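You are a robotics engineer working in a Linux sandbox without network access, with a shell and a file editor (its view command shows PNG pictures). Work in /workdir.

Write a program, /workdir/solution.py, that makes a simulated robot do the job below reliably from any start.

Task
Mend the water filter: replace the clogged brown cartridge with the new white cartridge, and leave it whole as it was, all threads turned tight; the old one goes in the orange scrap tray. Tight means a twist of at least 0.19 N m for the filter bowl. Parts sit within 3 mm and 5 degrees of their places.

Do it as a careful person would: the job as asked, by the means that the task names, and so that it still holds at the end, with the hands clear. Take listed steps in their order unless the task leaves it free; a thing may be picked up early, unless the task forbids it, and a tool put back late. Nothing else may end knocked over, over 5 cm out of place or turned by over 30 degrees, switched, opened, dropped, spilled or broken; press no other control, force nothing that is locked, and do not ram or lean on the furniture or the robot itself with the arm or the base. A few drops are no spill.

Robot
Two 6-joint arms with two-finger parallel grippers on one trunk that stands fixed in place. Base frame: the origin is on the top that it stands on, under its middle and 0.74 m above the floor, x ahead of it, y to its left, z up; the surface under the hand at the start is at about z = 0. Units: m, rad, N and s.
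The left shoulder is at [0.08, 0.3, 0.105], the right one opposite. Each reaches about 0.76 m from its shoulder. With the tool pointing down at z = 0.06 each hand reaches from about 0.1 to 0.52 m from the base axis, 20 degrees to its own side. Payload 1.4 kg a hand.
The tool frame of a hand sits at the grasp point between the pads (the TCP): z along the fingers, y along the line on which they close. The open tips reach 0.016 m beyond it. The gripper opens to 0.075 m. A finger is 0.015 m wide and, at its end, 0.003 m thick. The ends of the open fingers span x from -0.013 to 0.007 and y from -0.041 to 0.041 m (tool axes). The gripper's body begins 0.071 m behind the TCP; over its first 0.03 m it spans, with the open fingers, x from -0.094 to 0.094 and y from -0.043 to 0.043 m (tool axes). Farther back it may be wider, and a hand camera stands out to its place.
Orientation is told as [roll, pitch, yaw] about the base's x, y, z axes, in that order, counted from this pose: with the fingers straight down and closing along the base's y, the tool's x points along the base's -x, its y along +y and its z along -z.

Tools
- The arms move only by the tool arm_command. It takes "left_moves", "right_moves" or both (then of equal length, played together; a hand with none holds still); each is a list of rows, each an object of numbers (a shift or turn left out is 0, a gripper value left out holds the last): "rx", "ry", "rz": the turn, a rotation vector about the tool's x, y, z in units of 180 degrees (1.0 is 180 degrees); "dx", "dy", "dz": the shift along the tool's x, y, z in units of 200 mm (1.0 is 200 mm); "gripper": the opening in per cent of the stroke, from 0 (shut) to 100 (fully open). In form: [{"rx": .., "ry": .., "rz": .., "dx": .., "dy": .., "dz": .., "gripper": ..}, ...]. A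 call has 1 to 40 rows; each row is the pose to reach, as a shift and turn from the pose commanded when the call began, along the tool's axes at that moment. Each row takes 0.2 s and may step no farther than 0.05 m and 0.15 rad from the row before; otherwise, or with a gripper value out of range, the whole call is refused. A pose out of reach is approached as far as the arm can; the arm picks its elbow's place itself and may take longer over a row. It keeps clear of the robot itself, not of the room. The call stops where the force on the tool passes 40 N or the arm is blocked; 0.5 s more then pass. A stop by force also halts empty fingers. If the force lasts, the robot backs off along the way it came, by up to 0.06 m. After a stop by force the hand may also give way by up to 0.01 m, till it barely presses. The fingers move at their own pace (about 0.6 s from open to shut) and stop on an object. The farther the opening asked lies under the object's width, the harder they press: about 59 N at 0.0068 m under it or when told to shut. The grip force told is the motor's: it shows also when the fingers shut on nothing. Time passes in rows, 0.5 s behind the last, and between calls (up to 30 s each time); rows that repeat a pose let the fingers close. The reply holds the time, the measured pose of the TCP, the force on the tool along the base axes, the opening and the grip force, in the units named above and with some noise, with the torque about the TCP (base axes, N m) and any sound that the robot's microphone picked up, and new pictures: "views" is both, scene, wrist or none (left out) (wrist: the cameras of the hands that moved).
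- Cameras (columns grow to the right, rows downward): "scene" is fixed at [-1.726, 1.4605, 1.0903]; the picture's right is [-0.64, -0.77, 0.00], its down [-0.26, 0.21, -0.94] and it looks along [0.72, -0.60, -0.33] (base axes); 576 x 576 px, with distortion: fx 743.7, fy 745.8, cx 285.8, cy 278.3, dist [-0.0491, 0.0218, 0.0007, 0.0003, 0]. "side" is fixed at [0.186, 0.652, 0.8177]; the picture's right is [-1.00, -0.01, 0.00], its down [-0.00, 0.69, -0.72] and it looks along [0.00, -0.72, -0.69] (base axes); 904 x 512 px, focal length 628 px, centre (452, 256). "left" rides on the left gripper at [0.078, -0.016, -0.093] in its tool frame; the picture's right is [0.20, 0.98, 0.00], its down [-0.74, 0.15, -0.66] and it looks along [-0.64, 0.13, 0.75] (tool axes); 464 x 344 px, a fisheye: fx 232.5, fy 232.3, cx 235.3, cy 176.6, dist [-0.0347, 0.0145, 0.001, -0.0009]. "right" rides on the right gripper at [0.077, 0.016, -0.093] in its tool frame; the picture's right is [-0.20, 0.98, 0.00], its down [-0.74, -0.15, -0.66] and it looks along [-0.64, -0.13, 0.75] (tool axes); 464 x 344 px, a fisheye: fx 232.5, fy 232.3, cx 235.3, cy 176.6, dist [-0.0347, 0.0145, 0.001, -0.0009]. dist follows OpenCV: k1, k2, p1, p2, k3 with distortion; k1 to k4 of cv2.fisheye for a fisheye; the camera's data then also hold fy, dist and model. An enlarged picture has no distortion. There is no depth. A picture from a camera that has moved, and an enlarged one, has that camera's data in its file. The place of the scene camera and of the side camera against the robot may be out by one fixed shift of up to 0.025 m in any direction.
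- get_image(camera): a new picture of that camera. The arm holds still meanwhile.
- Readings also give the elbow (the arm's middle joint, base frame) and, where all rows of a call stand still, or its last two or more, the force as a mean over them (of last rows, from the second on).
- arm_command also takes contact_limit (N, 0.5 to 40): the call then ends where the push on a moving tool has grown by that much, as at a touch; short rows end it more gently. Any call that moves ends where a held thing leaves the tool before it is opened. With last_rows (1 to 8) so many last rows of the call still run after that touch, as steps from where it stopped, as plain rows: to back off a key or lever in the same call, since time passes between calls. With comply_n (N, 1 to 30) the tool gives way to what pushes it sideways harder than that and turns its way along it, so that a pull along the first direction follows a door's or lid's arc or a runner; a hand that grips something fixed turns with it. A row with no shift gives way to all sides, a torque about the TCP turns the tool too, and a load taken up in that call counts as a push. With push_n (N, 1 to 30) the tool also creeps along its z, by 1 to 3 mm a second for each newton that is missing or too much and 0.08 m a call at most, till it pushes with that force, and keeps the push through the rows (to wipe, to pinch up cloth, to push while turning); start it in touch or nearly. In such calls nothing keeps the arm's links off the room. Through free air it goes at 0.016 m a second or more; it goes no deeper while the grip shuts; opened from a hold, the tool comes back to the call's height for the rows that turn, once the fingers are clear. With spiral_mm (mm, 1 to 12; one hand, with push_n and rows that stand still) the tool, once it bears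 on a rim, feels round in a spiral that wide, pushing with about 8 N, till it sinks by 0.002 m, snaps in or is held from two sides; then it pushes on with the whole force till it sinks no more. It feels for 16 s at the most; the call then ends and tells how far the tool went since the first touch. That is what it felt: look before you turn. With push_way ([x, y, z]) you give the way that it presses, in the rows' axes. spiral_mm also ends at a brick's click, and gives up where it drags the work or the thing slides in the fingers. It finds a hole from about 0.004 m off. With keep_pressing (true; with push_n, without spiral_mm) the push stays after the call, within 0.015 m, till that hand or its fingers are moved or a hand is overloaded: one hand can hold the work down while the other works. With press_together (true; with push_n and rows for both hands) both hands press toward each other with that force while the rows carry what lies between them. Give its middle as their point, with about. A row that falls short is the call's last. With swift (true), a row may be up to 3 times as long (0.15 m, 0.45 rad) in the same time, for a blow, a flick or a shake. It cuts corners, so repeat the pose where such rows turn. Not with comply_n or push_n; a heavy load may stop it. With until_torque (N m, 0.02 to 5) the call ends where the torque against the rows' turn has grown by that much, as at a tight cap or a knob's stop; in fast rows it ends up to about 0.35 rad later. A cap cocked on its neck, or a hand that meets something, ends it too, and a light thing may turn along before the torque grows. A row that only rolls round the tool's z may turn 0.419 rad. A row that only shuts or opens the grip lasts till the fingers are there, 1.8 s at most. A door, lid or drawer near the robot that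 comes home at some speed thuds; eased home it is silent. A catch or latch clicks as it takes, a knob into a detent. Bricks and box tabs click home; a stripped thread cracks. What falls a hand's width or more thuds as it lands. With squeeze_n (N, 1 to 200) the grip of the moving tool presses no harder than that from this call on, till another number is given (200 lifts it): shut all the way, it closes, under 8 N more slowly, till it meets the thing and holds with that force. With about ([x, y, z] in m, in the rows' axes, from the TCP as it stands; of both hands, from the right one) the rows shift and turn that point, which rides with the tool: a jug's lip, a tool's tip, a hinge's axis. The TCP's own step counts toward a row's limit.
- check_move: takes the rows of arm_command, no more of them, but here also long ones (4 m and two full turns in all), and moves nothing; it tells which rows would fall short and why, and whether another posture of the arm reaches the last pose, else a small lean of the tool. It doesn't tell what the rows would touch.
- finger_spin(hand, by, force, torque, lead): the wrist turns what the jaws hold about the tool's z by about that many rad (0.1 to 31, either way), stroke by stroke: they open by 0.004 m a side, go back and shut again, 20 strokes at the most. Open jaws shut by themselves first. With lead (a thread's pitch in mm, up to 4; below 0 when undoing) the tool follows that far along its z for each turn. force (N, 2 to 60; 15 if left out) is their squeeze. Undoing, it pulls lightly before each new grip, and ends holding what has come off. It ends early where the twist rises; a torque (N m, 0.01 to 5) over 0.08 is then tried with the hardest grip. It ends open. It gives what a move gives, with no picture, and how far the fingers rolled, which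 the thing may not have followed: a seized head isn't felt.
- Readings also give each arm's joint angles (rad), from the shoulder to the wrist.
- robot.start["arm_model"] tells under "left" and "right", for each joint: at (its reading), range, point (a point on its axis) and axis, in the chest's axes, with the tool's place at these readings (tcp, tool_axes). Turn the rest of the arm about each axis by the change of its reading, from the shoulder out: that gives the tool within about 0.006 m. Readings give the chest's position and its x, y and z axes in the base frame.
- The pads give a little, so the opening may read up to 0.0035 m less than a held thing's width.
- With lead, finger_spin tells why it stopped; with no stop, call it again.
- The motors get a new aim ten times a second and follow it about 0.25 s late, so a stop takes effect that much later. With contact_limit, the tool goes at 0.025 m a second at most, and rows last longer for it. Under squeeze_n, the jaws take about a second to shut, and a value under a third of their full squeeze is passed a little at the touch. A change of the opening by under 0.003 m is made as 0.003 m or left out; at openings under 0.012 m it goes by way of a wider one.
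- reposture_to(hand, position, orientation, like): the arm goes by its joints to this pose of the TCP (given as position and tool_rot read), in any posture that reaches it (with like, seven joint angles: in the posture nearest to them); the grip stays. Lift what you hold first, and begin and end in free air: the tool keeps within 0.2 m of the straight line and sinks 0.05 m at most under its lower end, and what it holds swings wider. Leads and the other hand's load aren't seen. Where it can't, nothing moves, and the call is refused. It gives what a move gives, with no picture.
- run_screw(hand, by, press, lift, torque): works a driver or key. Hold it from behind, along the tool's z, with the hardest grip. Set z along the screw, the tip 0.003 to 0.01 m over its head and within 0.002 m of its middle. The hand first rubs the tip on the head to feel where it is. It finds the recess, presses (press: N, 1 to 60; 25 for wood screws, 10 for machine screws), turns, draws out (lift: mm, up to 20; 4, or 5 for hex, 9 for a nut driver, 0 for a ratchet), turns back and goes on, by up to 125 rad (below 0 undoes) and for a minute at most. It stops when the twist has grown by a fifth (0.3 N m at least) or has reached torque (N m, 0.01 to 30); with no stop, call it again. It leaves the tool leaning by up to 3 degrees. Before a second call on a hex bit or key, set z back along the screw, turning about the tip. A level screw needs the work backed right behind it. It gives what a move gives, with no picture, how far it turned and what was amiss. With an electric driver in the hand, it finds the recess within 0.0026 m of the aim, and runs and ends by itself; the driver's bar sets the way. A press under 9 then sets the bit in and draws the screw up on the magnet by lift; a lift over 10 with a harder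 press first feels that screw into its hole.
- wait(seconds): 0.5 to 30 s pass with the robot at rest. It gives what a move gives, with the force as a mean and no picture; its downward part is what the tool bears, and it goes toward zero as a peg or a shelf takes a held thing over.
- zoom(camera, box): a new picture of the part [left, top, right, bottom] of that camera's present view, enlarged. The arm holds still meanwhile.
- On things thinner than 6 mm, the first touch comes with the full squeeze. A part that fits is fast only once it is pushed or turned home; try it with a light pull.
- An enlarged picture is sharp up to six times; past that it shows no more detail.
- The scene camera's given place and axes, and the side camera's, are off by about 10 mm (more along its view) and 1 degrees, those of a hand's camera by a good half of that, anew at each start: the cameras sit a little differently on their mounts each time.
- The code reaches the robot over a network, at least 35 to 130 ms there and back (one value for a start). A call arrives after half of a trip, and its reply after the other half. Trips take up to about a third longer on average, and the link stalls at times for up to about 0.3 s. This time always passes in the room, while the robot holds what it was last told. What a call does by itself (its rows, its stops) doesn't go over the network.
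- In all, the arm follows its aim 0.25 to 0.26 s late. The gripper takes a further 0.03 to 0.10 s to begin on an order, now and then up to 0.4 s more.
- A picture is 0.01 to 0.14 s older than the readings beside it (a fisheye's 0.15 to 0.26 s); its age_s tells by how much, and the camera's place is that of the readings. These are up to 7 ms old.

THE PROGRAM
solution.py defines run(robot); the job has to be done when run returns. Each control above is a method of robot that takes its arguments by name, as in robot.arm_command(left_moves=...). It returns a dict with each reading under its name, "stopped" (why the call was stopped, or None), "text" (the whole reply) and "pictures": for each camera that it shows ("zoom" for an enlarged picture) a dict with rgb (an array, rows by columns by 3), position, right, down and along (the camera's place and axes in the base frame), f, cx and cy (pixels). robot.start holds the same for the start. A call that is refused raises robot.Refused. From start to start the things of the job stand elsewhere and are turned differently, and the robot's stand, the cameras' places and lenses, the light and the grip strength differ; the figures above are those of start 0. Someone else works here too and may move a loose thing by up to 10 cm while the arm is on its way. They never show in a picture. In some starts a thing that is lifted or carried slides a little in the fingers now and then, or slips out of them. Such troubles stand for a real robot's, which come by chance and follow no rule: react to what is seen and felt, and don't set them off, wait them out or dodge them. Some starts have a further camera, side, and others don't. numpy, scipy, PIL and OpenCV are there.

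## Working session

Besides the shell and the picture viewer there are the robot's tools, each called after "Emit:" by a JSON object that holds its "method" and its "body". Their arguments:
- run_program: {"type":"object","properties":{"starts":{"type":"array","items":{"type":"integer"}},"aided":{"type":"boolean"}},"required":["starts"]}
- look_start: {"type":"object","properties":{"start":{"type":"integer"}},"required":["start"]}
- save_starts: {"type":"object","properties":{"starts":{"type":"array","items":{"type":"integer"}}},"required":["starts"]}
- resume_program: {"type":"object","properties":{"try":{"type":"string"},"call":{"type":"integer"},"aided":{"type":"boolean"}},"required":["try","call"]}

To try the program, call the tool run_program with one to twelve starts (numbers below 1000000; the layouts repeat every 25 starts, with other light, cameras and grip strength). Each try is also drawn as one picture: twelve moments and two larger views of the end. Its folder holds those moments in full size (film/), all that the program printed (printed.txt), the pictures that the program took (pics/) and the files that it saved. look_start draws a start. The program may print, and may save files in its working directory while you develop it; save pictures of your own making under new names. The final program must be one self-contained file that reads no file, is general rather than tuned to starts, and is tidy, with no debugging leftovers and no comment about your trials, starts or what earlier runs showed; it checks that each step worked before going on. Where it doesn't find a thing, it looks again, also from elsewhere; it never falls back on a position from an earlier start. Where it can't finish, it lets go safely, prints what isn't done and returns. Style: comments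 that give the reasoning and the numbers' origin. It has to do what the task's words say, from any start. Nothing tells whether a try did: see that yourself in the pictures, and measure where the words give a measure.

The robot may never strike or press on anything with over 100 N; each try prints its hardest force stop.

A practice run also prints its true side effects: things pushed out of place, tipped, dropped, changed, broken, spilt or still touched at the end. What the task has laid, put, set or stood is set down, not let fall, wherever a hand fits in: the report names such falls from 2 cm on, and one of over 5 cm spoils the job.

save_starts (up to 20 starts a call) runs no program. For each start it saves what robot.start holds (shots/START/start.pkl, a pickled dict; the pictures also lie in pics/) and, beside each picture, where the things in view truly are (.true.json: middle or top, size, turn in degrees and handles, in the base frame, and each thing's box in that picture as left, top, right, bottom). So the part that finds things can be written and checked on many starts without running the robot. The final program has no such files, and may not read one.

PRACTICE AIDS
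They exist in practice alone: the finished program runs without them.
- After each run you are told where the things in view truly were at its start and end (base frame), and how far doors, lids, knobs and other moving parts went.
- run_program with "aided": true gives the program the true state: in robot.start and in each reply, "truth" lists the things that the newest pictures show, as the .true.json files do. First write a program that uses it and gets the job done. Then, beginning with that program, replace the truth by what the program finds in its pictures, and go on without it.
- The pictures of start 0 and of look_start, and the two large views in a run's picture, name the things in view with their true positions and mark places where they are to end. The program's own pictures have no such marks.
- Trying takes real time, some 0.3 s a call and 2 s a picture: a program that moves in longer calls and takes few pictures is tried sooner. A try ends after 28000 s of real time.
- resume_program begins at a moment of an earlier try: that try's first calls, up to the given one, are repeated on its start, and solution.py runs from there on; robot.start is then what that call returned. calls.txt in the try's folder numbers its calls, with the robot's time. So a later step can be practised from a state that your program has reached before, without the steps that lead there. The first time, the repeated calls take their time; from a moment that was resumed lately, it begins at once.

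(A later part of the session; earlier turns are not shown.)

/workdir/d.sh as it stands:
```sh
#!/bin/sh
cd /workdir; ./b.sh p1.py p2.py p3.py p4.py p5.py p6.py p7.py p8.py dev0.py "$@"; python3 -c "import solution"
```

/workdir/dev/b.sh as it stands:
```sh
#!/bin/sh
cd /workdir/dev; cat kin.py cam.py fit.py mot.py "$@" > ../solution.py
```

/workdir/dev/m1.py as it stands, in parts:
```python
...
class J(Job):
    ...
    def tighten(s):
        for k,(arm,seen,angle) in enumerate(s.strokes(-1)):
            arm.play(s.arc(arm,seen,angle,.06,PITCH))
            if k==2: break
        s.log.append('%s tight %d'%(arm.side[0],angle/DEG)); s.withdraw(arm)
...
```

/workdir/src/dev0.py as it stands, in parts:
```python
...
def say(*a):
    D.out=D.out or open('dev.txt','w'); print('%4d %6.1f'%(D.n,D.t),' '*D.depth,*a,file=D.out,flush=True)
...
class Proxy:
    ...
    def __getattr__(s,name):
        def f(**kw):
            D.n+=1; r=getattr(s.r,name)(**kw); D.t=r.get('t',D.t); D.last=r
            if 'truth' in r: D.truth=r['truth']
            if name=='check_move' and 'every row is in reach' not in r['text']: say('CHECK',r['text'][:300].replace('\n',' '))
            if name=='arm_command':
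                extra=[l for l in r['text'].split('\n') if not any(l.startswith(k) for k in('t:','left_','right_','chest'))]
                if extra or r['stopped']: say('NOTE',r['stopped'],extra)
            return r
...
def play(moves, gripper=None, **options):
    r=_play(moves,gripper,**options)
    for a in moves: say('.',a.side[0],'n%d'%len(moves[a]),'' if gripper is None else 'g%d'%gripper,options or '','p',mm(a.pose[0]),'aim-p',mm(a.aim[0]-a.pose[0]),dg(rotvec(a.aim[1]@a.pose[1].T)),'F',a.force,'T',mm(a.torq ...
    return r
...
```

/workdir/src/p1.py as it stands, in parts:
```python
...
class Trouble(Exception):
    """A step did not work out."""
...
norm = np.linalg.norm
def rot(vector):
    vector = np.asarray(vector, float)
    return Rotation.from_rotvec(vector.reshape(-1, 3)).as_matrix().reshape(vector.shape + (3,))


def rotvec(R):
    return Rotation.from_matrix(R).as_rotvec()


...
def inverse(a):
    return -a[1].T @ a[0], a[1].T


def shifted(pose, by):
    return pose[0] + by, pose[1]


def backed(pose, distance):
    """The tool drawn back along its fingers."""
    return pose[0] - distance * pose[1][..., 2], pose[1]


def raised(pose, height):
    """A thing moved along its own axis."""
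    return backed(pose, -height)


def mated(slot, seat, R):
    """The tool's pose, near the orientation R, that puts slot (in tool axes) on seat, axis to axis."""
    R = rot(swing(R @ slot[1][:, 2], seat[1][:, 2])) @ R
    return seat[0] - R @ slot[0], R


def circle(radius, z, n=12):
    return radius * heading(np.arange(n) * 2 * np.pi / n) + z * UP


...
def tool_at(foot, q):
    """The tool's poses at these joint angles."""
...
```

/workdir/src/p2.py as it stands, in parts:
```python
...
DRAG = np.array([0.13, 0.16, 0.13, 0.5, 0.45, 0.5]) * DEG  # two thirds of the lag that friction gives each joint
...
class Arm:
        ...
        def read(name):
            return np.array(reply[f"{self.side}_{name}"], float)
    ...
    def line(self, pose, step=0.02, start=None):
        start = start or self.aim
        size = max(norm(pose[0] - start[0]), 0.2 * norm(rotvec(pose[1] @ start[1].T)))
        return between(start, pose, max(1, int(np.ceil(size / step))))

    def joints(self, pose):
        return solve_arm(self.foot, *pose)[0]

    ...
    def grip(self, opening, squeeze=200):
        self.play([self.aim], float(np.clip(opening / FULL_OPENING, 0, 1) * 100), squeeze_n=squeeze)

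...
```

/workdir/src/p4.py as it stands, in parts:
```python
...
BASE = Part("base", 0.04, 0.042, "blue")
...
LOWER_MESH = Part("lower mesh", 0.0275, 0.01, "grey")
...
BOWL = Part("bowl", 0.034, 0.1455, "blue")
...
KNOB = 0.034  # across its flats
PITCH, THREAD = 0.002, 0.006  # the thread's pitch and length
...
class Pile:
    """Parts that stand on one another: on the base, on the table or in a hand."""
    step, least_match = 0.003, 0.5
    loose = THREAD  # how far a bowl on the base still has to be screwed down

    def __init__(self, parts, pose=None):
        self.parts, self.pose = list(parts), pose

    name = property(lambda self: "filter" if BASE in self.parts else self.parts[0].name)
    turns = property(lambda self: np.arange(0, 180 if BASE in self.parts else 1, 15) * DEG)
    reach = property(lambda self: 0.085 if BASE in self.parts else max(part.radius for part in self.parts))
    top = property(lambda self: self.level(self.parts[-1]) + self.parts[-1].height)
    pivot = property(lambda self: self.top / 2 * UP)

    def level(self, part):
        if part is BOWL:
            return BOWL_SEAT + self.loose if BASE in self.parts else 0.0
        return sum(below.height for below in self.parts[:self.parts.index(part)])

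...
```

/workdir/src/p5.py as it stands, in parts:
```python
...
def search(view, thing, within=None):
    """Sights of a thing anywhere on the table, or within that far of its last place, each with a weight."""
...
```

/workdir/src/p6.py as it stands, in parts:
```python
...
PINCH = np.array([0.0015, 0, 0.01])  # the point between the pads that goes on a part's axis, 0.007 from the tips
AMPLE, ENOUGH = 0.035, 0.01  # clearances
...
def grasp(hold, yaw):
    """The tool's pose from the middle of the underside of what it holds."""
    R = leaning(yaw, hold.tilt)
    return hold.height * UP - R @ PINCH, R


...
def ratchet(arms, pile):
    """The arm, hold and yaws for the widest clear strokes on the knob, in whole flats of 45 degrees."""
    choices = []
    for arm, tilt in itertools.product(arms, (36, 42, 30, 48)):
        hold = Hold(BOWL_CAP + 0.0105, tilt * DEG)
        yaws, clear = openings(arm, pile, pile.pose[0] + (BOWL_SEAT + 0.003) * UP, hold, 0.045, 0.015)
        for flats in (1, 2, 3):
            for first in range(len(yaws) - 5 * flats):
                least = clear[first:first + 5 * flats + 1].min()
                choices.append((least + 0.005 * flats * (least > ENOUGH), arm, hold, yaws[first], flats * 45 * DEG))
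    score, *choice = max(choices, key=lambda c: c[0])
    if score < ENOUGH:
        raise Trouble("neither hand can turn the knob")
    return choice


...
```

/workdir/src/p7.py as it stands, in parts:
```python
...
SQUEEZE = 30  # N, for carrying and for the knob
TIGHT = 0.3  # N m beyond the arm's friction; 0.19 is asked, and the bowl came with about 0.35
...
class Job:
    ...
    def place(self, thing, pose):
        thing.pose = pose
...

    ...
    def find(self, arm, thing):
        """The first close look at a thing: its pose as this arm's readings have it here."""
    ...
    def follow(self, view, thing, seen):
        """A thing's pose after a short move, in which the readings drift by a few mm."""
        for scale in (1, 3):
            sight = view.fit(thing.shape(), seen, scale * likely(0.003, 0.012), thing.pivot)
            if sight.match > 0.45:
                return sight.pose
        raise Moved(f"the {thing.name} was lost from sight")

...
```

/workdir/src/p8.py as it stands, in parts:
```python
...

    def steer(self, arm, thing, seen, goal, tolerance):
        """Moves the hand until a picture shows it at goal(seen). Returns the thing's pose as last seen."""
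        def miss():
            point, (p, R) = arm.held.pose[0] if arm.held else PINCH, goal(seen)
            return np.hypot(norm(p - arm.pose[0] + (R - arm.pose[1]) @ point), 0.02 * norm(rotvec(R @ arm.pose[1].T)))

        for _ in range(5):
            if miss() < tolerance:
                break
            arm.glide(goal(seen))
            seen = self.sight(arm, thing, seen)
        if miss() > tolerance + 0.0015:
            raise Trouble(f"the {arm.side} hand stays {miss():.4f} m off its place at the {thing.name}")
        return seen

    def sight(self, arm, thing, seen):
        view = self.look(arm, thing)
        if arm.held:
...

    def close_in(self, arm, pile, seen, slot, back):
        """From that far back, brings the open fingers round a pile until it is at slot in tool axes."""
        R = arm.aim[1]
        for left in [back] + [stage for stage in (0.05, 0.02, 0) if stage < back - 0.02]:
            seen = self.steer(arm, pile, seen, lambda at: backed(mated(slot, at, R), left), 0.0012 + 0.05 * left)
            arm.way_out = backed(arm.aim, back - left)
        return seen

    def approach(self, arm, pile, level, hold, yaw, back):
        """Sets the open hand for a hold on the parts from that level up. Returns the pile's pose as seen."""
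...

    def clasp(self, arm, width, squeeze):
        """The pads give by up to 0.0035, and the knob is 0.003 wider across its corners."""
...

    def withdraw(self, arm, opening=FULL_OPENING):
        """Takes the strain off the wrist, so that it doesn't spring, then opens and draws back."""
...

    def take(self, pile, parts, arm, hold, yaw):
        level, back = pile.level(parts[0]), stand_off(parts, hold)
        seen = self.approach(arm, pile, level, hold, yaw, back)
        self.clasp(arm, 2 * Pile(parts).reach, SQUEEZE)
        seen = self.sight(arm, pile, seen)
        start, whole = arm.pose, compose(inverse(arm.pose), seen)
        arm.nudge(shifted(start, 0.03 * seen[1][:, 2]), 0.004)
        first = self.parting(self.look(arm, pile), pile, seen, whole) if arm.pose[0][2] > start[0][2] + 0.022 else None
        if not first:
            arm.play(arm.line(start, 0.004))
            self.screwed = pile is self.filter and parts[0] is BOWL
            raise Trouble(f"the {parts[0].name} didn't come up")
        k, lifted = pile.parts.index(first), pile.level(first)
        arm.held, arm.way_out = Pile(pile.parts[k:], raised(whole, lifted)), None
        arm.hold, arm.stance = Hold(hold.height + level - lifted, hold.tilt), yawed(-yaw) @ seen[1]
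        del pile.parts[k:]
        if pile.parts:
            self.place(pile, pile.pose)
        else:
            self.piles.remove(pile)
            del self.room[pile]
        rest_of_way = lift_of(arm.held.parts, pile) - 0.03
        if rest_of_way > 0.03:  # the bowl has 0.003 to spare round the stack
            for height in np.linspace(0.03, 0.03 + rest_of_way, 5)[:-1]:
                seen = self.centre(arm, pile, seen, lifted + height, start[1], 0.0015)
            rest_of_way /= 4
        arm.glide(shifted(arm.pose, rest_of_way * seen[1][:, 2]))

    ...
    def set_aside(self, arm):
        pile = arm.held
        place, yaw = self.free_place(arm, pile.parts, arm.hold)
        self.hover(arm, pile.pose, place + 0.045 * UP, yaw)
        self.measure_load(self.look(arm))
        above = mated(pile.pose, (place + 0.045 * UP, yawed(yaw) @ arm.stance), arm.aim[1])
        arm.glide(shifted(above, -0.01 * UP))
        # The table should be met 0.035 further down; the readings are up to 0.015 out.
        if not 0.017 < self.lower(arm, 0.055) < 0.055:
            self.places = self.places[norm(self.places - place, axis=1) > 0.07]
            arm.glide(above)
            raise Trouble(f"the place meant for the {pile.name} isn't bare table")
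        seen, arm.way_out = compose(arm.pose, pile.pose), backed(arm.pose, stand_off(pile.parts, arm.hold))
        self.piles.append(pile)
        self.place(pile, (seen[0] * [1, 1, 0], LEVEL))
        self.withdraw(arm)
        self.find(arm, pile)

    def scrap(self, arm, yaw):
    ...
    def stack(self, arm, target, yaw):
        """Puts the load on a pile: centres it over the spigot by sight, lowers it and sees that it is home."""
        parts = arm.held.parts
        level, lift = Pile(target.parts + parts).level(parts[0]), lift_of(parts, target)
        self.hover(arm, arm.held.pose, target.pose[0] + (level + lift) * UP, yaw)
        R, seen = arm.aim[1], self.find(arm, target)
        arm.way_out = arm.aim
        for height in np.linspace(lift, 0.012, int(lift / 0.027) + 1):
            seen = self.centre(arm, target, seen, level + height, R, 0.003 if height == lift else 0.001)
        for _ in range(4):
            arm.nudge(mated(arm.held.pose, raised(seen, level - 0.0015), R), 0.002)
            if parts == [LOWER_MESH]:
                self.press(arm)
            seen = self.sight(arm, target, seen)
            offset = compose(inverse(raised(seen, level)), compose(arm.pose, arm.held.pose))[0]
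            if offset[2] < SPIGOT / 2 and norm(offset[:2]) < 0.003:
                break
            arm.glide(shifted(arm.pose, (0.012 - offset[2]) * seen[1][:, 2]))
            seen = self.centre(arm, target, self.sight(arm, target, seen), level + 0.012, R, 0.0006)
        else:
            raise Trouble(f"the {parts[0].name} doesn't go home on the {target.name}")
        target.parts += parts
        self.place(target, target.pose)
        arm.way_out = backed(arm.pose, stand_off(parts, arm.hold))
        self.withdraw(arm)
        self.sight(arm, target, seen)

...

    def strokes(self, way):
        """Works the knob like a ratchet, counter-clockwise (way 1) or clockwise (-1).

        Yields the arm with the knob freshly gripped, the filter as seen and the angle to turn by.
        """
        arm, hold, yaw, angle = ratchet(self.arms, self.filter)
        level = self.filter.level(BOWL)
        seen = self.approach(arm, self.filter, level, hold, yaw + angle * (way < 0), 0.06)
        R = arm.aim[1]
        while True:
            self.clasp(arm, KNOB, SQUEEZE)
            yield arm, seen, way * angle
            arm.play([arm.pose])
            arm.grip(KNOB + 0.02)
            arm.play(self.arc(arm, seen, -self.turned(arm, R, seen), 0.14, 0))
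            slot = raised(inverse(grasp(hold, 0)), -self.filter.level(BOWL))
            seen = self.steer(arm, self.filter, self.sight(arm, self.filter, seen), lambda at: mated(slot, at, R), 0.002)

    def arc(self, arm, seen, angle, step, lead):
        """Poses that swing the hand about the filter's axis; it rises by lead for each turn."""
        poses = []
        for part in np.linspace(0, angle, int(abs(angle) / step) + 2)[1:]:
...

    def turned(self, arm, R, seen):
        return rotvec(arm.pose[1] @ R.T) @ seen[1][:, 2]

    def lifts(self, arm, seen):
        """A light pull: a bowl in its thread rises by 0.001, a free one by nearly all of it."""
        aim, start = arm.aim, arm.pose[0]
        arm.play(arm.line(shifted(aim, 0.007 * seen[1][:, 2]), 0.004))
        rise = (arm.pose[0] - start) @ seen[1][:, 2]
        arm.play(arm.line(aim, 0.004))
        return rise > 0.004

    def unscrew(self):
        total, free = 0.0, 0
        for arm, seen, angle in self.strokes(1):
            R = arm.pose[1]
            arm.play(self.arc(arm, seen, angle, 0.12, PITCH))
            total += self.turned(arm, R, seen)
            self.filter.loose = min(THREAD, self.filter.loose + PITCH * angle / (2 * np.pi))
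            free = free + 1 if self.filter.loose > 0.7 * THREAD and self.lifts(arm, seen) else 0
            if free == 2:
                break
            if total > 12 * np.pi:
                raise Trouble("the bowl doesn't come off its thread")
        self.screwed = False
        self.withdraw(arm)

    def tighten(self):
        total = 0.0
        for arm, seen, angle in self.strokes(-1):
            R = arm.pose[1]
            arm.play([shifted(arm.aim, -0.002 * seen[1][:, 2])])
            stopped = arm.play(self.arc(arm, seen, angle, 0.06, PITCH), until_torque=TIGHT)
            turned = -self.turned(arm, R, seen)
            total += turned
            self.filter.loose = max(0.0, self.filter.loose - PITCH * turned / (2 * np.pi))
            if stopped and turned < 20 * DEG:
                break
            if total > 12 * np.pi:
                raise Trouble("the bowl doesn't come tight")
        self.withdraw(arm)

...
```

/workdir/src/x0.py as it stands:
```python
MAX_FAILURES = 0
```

View /workdir/pics/m.png

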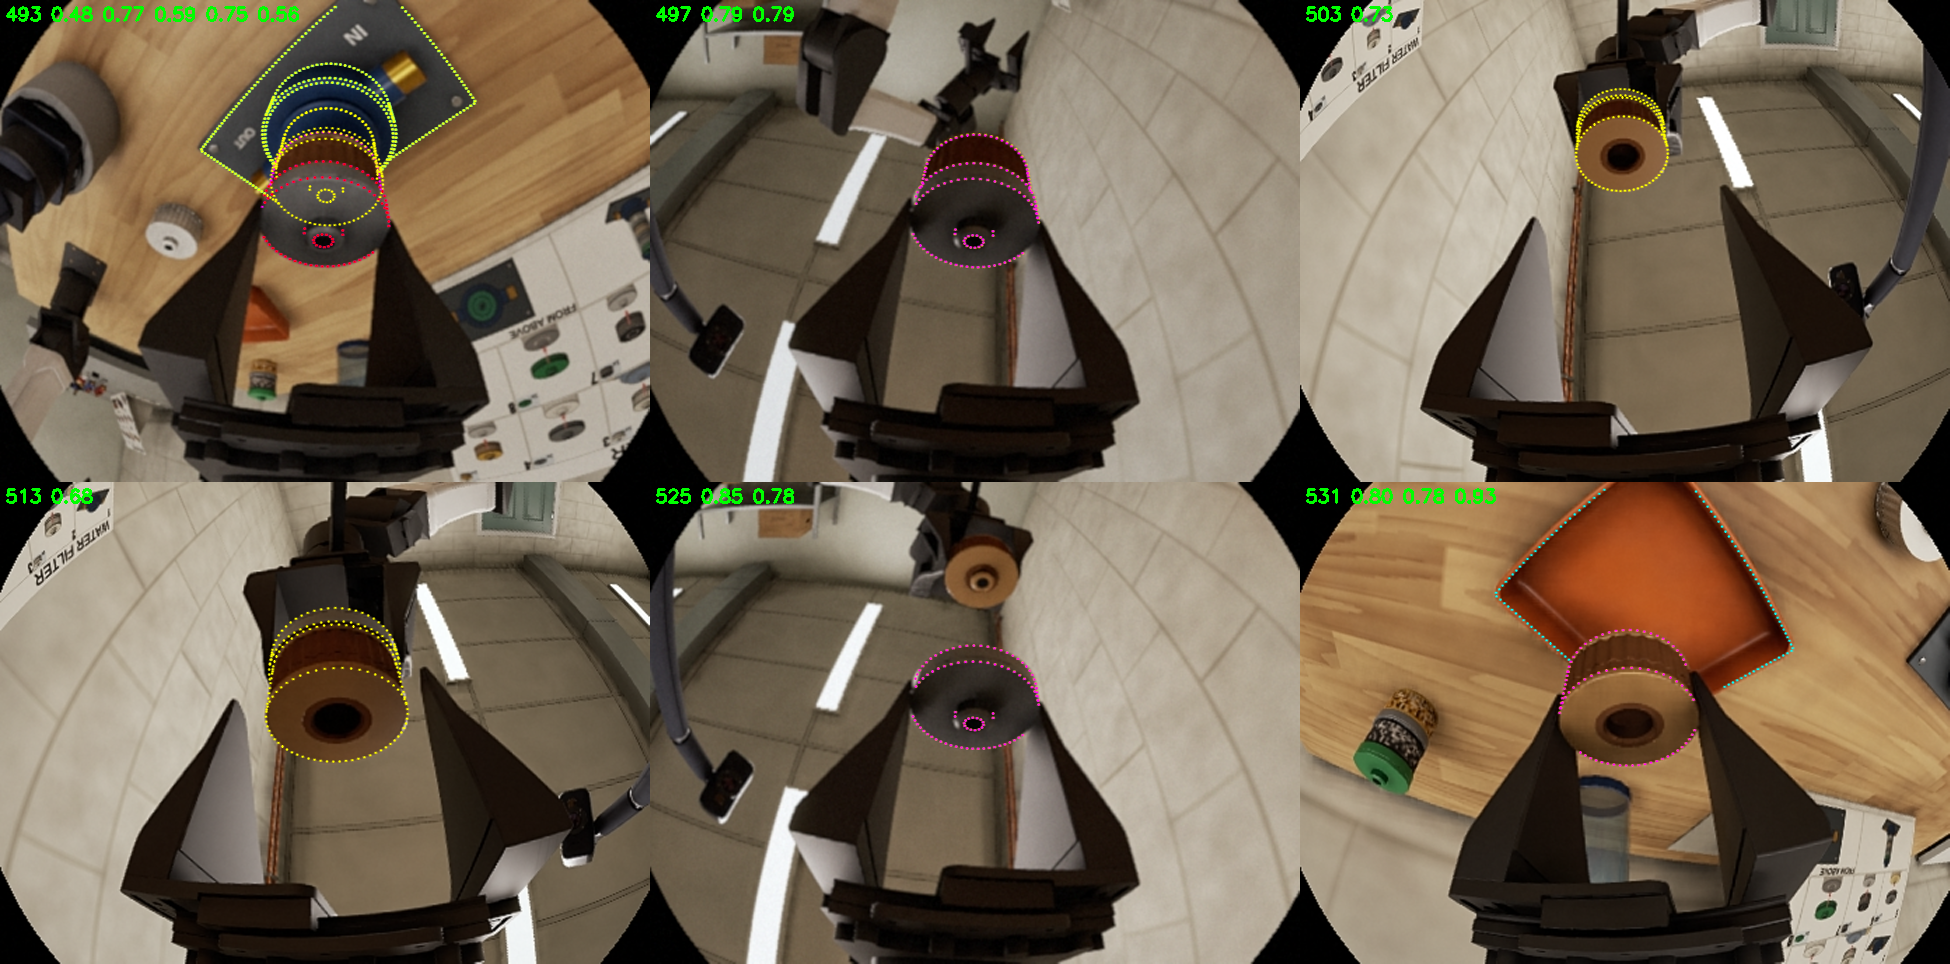

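```bash
cd /workdir && cat > dev/ed.py <<'EOF'
def sub(f,a,b,n=1):
    s=open('/workdir/src/'+f).read(); assert s.count(a)>=1,(f,a); open('/workdir/src/'+f,'w').write(s.replace(a,b) if n==0 else s.replace(a,b,n))
def func(f,name,text,indent='    '):
    """replace def name up to the next thing at the same or lower indent"""
    import re
    s=open('/workdir/src/'+f).read(); m=re.search(r'^%sdef %s\(.*?(?=\n\n+(?:%s)?\S|\Z)'%(indent,name,indent),s,re.S|re.M); assert m,name
    tail=s[m.end():]; open('/workdir/src/'+f,'w').write(s[:m.start()]+text.strip('\n')+(tail if tail else '\n'))
EOF
python3 - <<'EOF'
exec(open('/workdir/dev/ed.py').read())
func('p2.py','nudge','''
    def nudge(self, pose, step=0.01):
        """A short move in free air that allows for friction, so that the reading ends on pose.

        Any lag beyond friction's comes from a load or from a stop. Counting the aim anew leaves it in place.
        """
        now, goal = self.joints(self.pose), self.joints(pose)
        lag = np.clip(self.joints(self.aim) - now, -1.5 * DRAG, 1.5 * DRAG)
        self.aim = tool_at(self.foot, now + lag)
        lead = np.clip(lag + 3 * (goal - now), np.minimum(lag, -DRAG), np.maximum(lag, DRAG))
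        aim = tool_at(self.foot, goal + lead)
        return self.play(self.line(aim, step) + [aim])
''')
func('p2.py','glide','''
    def glide(self, pose, step=0.01):
        """Like nudge, where a stop means that something is in the way."""
        stopped = self.nudge(pose, step)
        if stopped:
            raise Trouble(f"the {self.side} hand was stopped: {stopped}")
''')
sub('p4.py','''    step, least_match = 0.003, 0.5
''','''    step = 0.003
''')
sub('p4.py','''    turns = property''','''    least_match = property(lambda self: 0.4 if BASE in self.parts else 0.5)  # the base's edges are blue on blue
    turns = property''')
sub('p7.py','if sight.match > 0.45:','if sight.match > thing.least_match - 0.07:')
sub('p6.py','least + 0.005 * flats * (least > ENOUGH)','least + 0.012 * flats * (least > 2 * ENOUGH)')
sub('p1.py','''def circle(radius''','''def arc(pose, axis, angle, step, lead=0.0):
    """Poses that swing about the z of the pose axis, and rise along it by lead for each turn."""
    angles = np.linspace(0, angle, int(abs(angle) / step) + 2)
    turns = rot(np.outer(angles, axis[1][:, 2]))
    places = axis[0] + turns @ (pose[0] - axis[0]) + np.outer(lead * angles / (2 * np.pi), axis[1][:, 2])
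    return list(zip(places, turns @ pose[1]))


def circle(radius''')
func('p8.py','steer','''
    def steer(self, arm, thing, seen, goal, tolerance):
        """Moves the hand until a picture shows it at goal(seen). Returns the thing's pose as last seen."""
        def miss():
            point, (p, R) = arm.held.pose[0] if arm.held else PINCH, goal(seen)
            off = (p - arm.pose[0] + (R - arm.pose[1]) @ point) @ seen[1]
            return np.hypot(norm(off * [1, 1, 0.3 if arm.held else 1]), 0.02 * norm(rotvec(R @ arm.pose[1].T)))

        for _ in range(5):
            if miss() < tolerance:
                break
            arm.glide(goal(seen))
            seen = self.sight(arm, thing, seen)
        if miss() > tolerance + 0.0015:
            raise Trouble(f"the {arm.side} hand stays {miss():.4f} m off its place at the {thing.name}")
        return seen
''')
sub('p8.py','0.0012 + 0.05 * left','0.0015 + 0.05 * left')
sub('p8.py','lifted + height, start[1], 0.0015)','lifted + height, start[1], 0.002)')
sub('p8.py','''            if parts == [LOWER_MESH]:
                self.press(arm)
''','''            if parts == [LOWER_MESH]:  # whether it took shows when it is lifted next
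                self.press(arm, -seen[1][:, 2])
                break
''')
sub('p8.py','''        self.withdraw(arm)
        self.sight(arm, target, seen)
''','''        self.withdraw(arm)
        self.find(arm, target)
''')
func('p8.py','press','''
    def press(self, arm, way):
        """A push fit takes up to 25 N. The reading may be 5 N out, and a step adds up to 5 N."""
        arm.grip(0, 200)
        for _ in range(25):
            if arm.play([shifted(arm.aim, 0.0015 * way)]) or -arm.force @ way > 30:
                arm.play([arm.pose])
                return
        raise Trouble("the mesh meets nothing to press on")
''')
func('p8.py','strokes','''
    def strokes(self, way):
        """Works the knob like a ratchet, counter-clockwise (way 1) or clockwise (-1).

        Each time that the knob is freshly gripped, yields the arm, the filter as seen and the angle to turn by.
        """
        arm, hold, yaw, angle = ratchet(self.arms, self.filter)
        seen = self.approach(arm, self.filter, self.filter.level(BOWL), hold, yaw + angle * (way < 0), 0.06)
        R = arm.aim[1]
        while True:
            self.clasp(arm, KNOB, SQUEEZE)
            start, loose = arm.aim, self.filter.loose
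            yield arm, seen, way * angle
            arm.play([arm.pose])
            arm.grip(KNOB + 0.02)
            start = shifted(start, (self.filter.loose - loose) * seen[1][:, 2])
            arm.play(arc(start, seen, rotvec(arm.aim[1] @ start[1].T) @ seen[1][:, 2], 0.12)[::-1])
            arm.way_out = backed(start, 0.06)
            slot = raised(inverse(grasp(hold, 0)), -self.filter.level(BOWL))
            seen = self.steer(arm, self.filter, self.sight(arm, self.filter, seen), lambda at: mated(slot, at, R), 0.003)
''')
func('p8.py','arc','''
    def turn(self, arm, seen, angle, step, **options):
        """One stroke, along the thread. Returns whether it was stopped, and how far it went."""
        R = arm.pose[1]
        stopped = arm.play(arc(arm.aim, seen, angle, step, PITCH)[1:], **options)
        turned = rotvec(arm.pose[1] @ R.T) @ seen[1][:, 2]
        self.filter.loose = np.clip(self.filter.loose + PITCH * turned / (2 * np.pi), 0, THREAD)
        arm.way_out = backed(arm.pose, 0.06)
        return stopped, abs(turned)
''')
s=open('/workdir/src/p8.py').read(); a=s.index('    def turned('); b=s.index('    def lifts('); open('/workdir/src/p8.py','w').write(s[:a]+s[b:])
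sub('p8.py','''            R = arm.pose[1]
            arm.play(self.arc(arm, seen, angle, 0.12, PITCH))
            total += self.turned(arm, R, seen)
            self.filter.loose = min(THREAD, self.filter.loose + PITCH * angle / (2 * np.pi))
            free = free + 1 if self.filter.loose > 0.7 * THREAD''','''            total += self.turn(arm, seen, angle, 0.12)[1]
            free = free + 1 if self.filter.loose > 0.85 * THREAD''')
sub('p8.py','''            R = arm.pose[1]
            arm.play([shifted(arm.aim, -0.002 * seen[1][:, 2])])
            stopped = arm.play(self.arc(arm, seen, angle, 0.06, PITCH), until_torque=TIGHT)
            turned = -self.turned(arm, R, seen)
            total += turned
            self.filter.loose = max(0.0, self.filter.loose - PITCH * turned / (2 * np.pi))
''','''            arm.play([shifted(arm.aim, -0.002 * seen[1][:, 2])])
            stopped, turned = self.turn(arm, seen, angle, 0.06, until_torque=TIGHT)
            total += turned
''')
sub('dev0.py',"""for k in('t:','left_','right_','chest'))]""","""for k in('t:','left_','right_','chest','left joints allow','right joints allow','stops so far'))]""")
sub('dev0.py',"say('.',a.side[0],'n%d'%len(moves[a]),'' if gripper is None else 'g%d'%gripper,options or ''","say('.',a.side[0],'n%d'%len(moves[a]),'' if gripper is None else 'g%d'%gripper,*options.values()")
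s=open('/workdir/dev/m1.py').read().replace("arm.play(s.arc(arm,seen,angle,.06,PITCH))","s.turn(arm,seen,angle,.06)"); open('/workdir/dev/m1.py','w').write(s)
EOF
./b.sh p1.py p2.py p3.py p4.py p5.py p6.py p7.py p8.py; python3 dev/m1.py 4 3;  ./d.sh x0.py; echo /workdir/runs/022_start4/state_542.pkl > resume.txt
```

```text
4 TROUBLE the mesh meets nothing to press on r take bowl t37; aside(0.49,-0.14); r take resin t30; aside(0.41,-0.34); l take brown t10 ['deliver', 'stack', 'press']
3 TROUBLE the mesh meets nothing to press on r take bowl t52; aside(0.43,-0.03); r take resin t42; aside(0.46,-0.20); l take white t25; aside(0.10,0.47); l take brown t10 ['deliver', 'stack', 'press']
```

Emit:
{"method": "resume_program", "body": {"try": "022_start4", "call": 542, "aided": true}}

```text
start 4: the program ran to its end; ended at 747 s after 123 calls; force stops 0; side effects: none; picture: runs/023_start4/film.png
truly, at the start (base frame, m): white cartridge middle [0.139, -0.047, 0.016], turned 175.0 degrees; mesh screen middle [0.165, 0.13, 0.076], turned -90.0 degrees; resin cartridge middle [0.165, 0.13, 0.093], turned -90.0 degrees; mesh screen middle [0.165, 0.13, 0.111], turned -90.0 degrees; carbon cartridge middle [0.165, 0.13, 0.128], turned -90.0 degrees; top strainer middle [0.165, 0.13, 0.146], turned -90.0 degrees; filter bowl middle [0.165, 0.13, 0.107], turned -90.0 degrees; clogged brown cartridge middle [0.165, 0.13, 0.058], turned -90.0 degrees; orange scrap tray top [0.274, -0.156, 0.004], turned -119.0 degrees; filter leaflet middle [0.489, 0.22, 0.133], turned -89.0 degrees; orange scrap tray middle [0.274, -0.156, 0.014], turned -119.0 degrees
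truly, at the end (base frame, m): white cartridge middle [0.166, 0.131, 0.058], turned -178.0 degrees; mesh screen middle [0.165, 0.131, 0.076], turned -92.0 degrees; resin cartridge middle [0.166, 0.132, 0.093], turned -91.0 degrees; mesh screen middle [0.166, 0.132, 0.111], turned -91.0 degrees; carbon cartridge middle [0.166, 0.132, 0.128], turned -90.0 degrees; top strainer middle [0.166, 0.132, 0.146], turned -90.0 degrees; filter bowl middle [0.486, -0.119, 0.073], turned -79.0 degrees; clogged brown cartridge middle [0.273, -0.153, 0.02], turned 63.0 degrees; orange scrap tray top [0.274, -0.156, 0.004], turned -119.0 degrees
Trying again, since the right hand stays 0.0045 m off its place at the bowl.
```

```bash
cd /workdir && ls && ls runs | tail -12 && wc -l src/*.py && cat d.sh b.sh && cat src/x0.py && tail -40 runs/023_start4/dev.txt | cut -c1-220
```

```text
b.sh
d.sh
dev
pics
resume.txt
runs
shots
solution.py
src
start0
summ.py
017_start3
018_start0
019_start0
020_start11
020_start16
020_start2
020_start3
020_start9
021_start0
022_start4
022_start6
023_start4
   91 src/dev0.py
   23 src/e1.py
    4 src/e2.py
   15 src/e3.py
  167 src/p1.py
  277 src/p2.py
  201 src/p3.py
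  137 src/p4.py
  112 src/p5.py
   93 src/p6.py
  224 src/p7.py
  325 src/p8.py
    1 src/x0.py
 1670 total
#!/bin/sh
cd /workdir; ./b.sh p1.py p2.py p3.py p4.py p5.py p6.py p7.py p8.py dev0.py "$@"; python3 -c "import solution"
#!/bin/sh
cd /workdir/src; cat "$@" > ../solution.py
MAX_FAILURES = 0
 642  720.7   . r n9  p [161.9 129.5 105.6] aim-p [-1.5 1.6 -2.9] [0.0 0.6 0.1] F [0.6 0.1 8.8] T [-90.0 -130.0 -50.0] gap 53.4
 643  720.7   LOOK r tray(274 -156 14 t0) brow(273 -153 20 t180) whit(166 131 58 t0) bowl(486 -119 73 t0 y-79) mesh(165 131 76 t0) resi(166 132 93 t0) mesh(166 132 111 t0) carb(166 132 128 t0) top (166 132 146 t0)
 643  720.7   fit 0.74 L0.45 at [163.1 133.8 81.8] moved [0.1 0.2 -0.0] lean [1.8 -1.3] <- measure_load
 643  720.7   fit 0.75 L0.45 at [163.1 133.8 81.8] moved [0.1 0.2 0.0] lean [1.7 -1.3] <- measure_load
 643  720.7   fit 0.67 L0.88 at [160.0 133.1 5.3] moved [-0.3 -1.0 0.3] lean [2.1 -0.6] <- follow
 643  720.7   > withdraw right
 644  721.8    . r n1  p [163.1 129.6 105.8] aim-p [-0.2 0.1 -0.6] [-0.0 0.2 0.2] F [-1.9 -3.5  1.5] T [10.0 -90.0 -20.0] gap 53.4
 645  723.7    . r n1 g100 200 p [162.6 129.6 106.2] aim-p [0.3 0.1 -1.0] [-0.0 0.1 0.1] F [ 0.1 -1.  -0.6] T [0.0 0.0 20.0] gap 74.9
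 646  726.7    . r n12  p [155.3 76.1 196.7] aim-p [-2.1 -2.2 2.6] [-0.5 0.7 0.5] F [-1.  -0.3 -2.4] T [50.0 -10.0 -50.0] gap 74.9
 647  726.7   LOOK r tray(274 -156 14 t0) brow(273 -153 20 t180) whit(166 131 58 t0) bowl(486 -119 73 t0 y-79) mesh(165 131 76 t0) resi(166 132 93 t0) mesh(166 132 111 t0) carb(166 132 128 t0) top (166 132 146 t0)
 647  726.7   fit 0.72 L1.59 at [158.8 133.9 5.6] moved [-5.0 2.6 5.6] lean [2.1 -0.3] <- find
 647  726.7  STEP ['bas+whi+low+res+upp+car+str', 'bow'] [None, None]
 647  726.7  > take bowl bow right h0.070/t37 0.4026
 648  727.9   . r n1 g100 200 p [155.2 75.8 196.7] aim-p [-2.0 -1.9 2.6] [-0.5 0.6 0.5] F [-0.3  0.6 -2.2] T [60.0 -20.0 -30.0] gap 74.9
 650  732.1   . r n17  p [435.4 -140.3 159.9] aim-p [-0.3 0.0 -1.4] [-0.3 0.2 0.8] F [-0.3  0.8  0.9] T [-20.0 40.0 -40.0] gap 74.9
 651  732.1   LOOK r tray(274 -156 14 t0) brow(273 -153 20 t180) whit(166 131 58 t0) bowl(486 -119 73 t0 y-79) mesh(165 131 76 t0) resi(166 132 93 t0) mesh(166 132 111 t0) carb(166 132 128 t0) top (166 132 146 t0)
 651  732.1   fit 0.65 L0.67 at [488.3 -112.9 -0.2] moved [-6.3 2.0 -0.2] lean [0.9 -1.1] <- find
 651  732.1   > close_in right bowl   0.0997
 652  734.1    . r n6  p [458.7 -127.5 119.0] aim-p [0.7 -0.9 -1.2] [-0.1 -0.1 0.5] F [-3.7 -1.6 -1.1] T [-40.0 50.0 -30.0] gap 74.9
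 653  734.1    LOOK r tray(274 -156 14 t0) brow(273 -153 20 t180) whit(166 131 58 t0) bowl(486 -119 73 t0 y-79) mesh(165 131 76 t0) resi(166 132 93 t0) mesh(166 132 111 t0) carb(166 132 128 t0) top (166 132 146 t0)
 653  734.1    fit 0.65 L0.65 at [488.0 -115.1 0.1] moved [-0.4 -2.2 0.2] lean [0.9 -1.1] <- follow
 654  735.7    . r n4  p [475.3 -123.4 94.8] aim-p [-0.1 -0.6 -1.3] [-0.2 0.2 0.4] F [-0.6  0.4  1.6] T [0.0 60.0 -30.0] gap 74.9
 655  735.7    LOOK r tray(274 -156 14 t0) brow(273 -153 20 t180) whit(166 131 58 t0) bowl(486 -119 73 t0 y-79) mesh(165 131 76 t0) resi(166 132 93 t0) mesh(166 132 111 t0) carb(166 132 128 t0) top (166 132 146 t0)
 655  735.7    fit 0.63 L0.78 at [487.7 -116.6 2.0] moved [-0.3 -1.5 1.9] lean [0.2 -1.6] <- follow
 656  736.9    . r n2  p [474.1 -125.5 94.5] aim-p [-0.2 -0.3 3.5] [0.1 -0.3 -0.1] F [5.3 2.3 1.2] T [-20.0 30.0 0.0] gap 74.9
 657  736.9    LOOK r tray(274 -156 14 t0) brow(273 -153 20 t180) whit(166 131 58 t0) bowl(486 -119 73 t0 y-79) mesh(165 131 76 t0) resi(166 132 93 t0) mesh(166 132 111 t0) carb(166 132 128 t0) top (166 132 146 t0)
 657  736.9    fit 0.59 L0.76 at [487.4 -116.4 3.1] moved [-0.3 0.3 1.2] lean [-0.9 -2.1] <- follow
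 658  738.1    . r n2  p [471.8 -124.0 97.7] aim-p [-0.3 -1.9 1.7] [-0.2 -0.2 -0.4] F [5.3 1.9 0.5] T [-10.0 30.0 60.0] gap 74.9
 659  738.1    LOOK r tray(274 -156 14 t0) brow(273 -153 20 t180) whit(166 131 58 t0) bowl(486 -119 73 t0 y-79) mesh(165 131 76 t0) resi(166 132 93 t0) mesh(166 132 111 t0) carb(166 132 128 t0) top (166 132 146 t0)
 659  738.1    fit 0.70 L0.69 at [490.3 -113.3 -1.1] moved [2.9 3.0 -4.2] lean [-1.1 -1.8] <- follow
 660  739.3    . r n2  p [474.4 -119.5 96.1] aim-p [0.9 -3.0 -2.4] [-0.5 0.3 -0.5] F [-3.1 -0.9 -0.8] T [20.0 30.0 40.0] gap 74.9
 661  739.3    LOOK r tray(274 -156 14 t0) brow(273 -153 20 t180) whit(166 131 58 t0) bowl(486 -119 73 t0 y-79) mesh(165 131 76 t0) resi(166 132 93 t0) mesh(166 132 111 t0) carb(166 132 128 t0) top (166 132 146 t0)
 661  739.3    fit 0.54 L0.69 at [490.0 -114.3 -2.3] moved [-0.3 -0.9 -1.2] lean [-0.6 -1.5] <- follow
 662  740.5    . r n2  p [476.3 -121.7 95.0] aim-p [-2.6 -4.8 -4.4] [-1.4 1.1 0.1] F [-3.6 -1.5 -1.1] T [40.0 -30.0 10.0] gap 74.9
 663  740.5    LOOK r tray(274 -156 14 t0) brow(273 -153 20 t180) whit(166 131 58 t0) bowl(486 -119 73 t0 y-79) mesh(165 131 76 t0) resi(166 132 93 t0) mesh(166 132 111 t0) carb(166 132 128 t0) top (166 132 146 t0)
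 663  740.5    fit 0.59 L0.69 at [490.1 -116.0 -3.0] moved [0.1 -1.7 -0.7] lean [-0.0 -1.1] <- follow
 663  740.5    ! TROUBLE the right hand stays 0.0045 m off its place at the bowl
 663  740.5   ! TROUBLE the right hand stays 0.0045 m off its place at the bowl
 665  747.1  . r n27  p [211.9 -514.6 326.5] aim-p [-2.8 1.6 3.5] [-0.6 1.2 0.0] F [ 0.2  0.7 -1.6] T [10.0 -60.0 -20.0] gap 74.9
 665  747.1  END real 238 cpu 7
```

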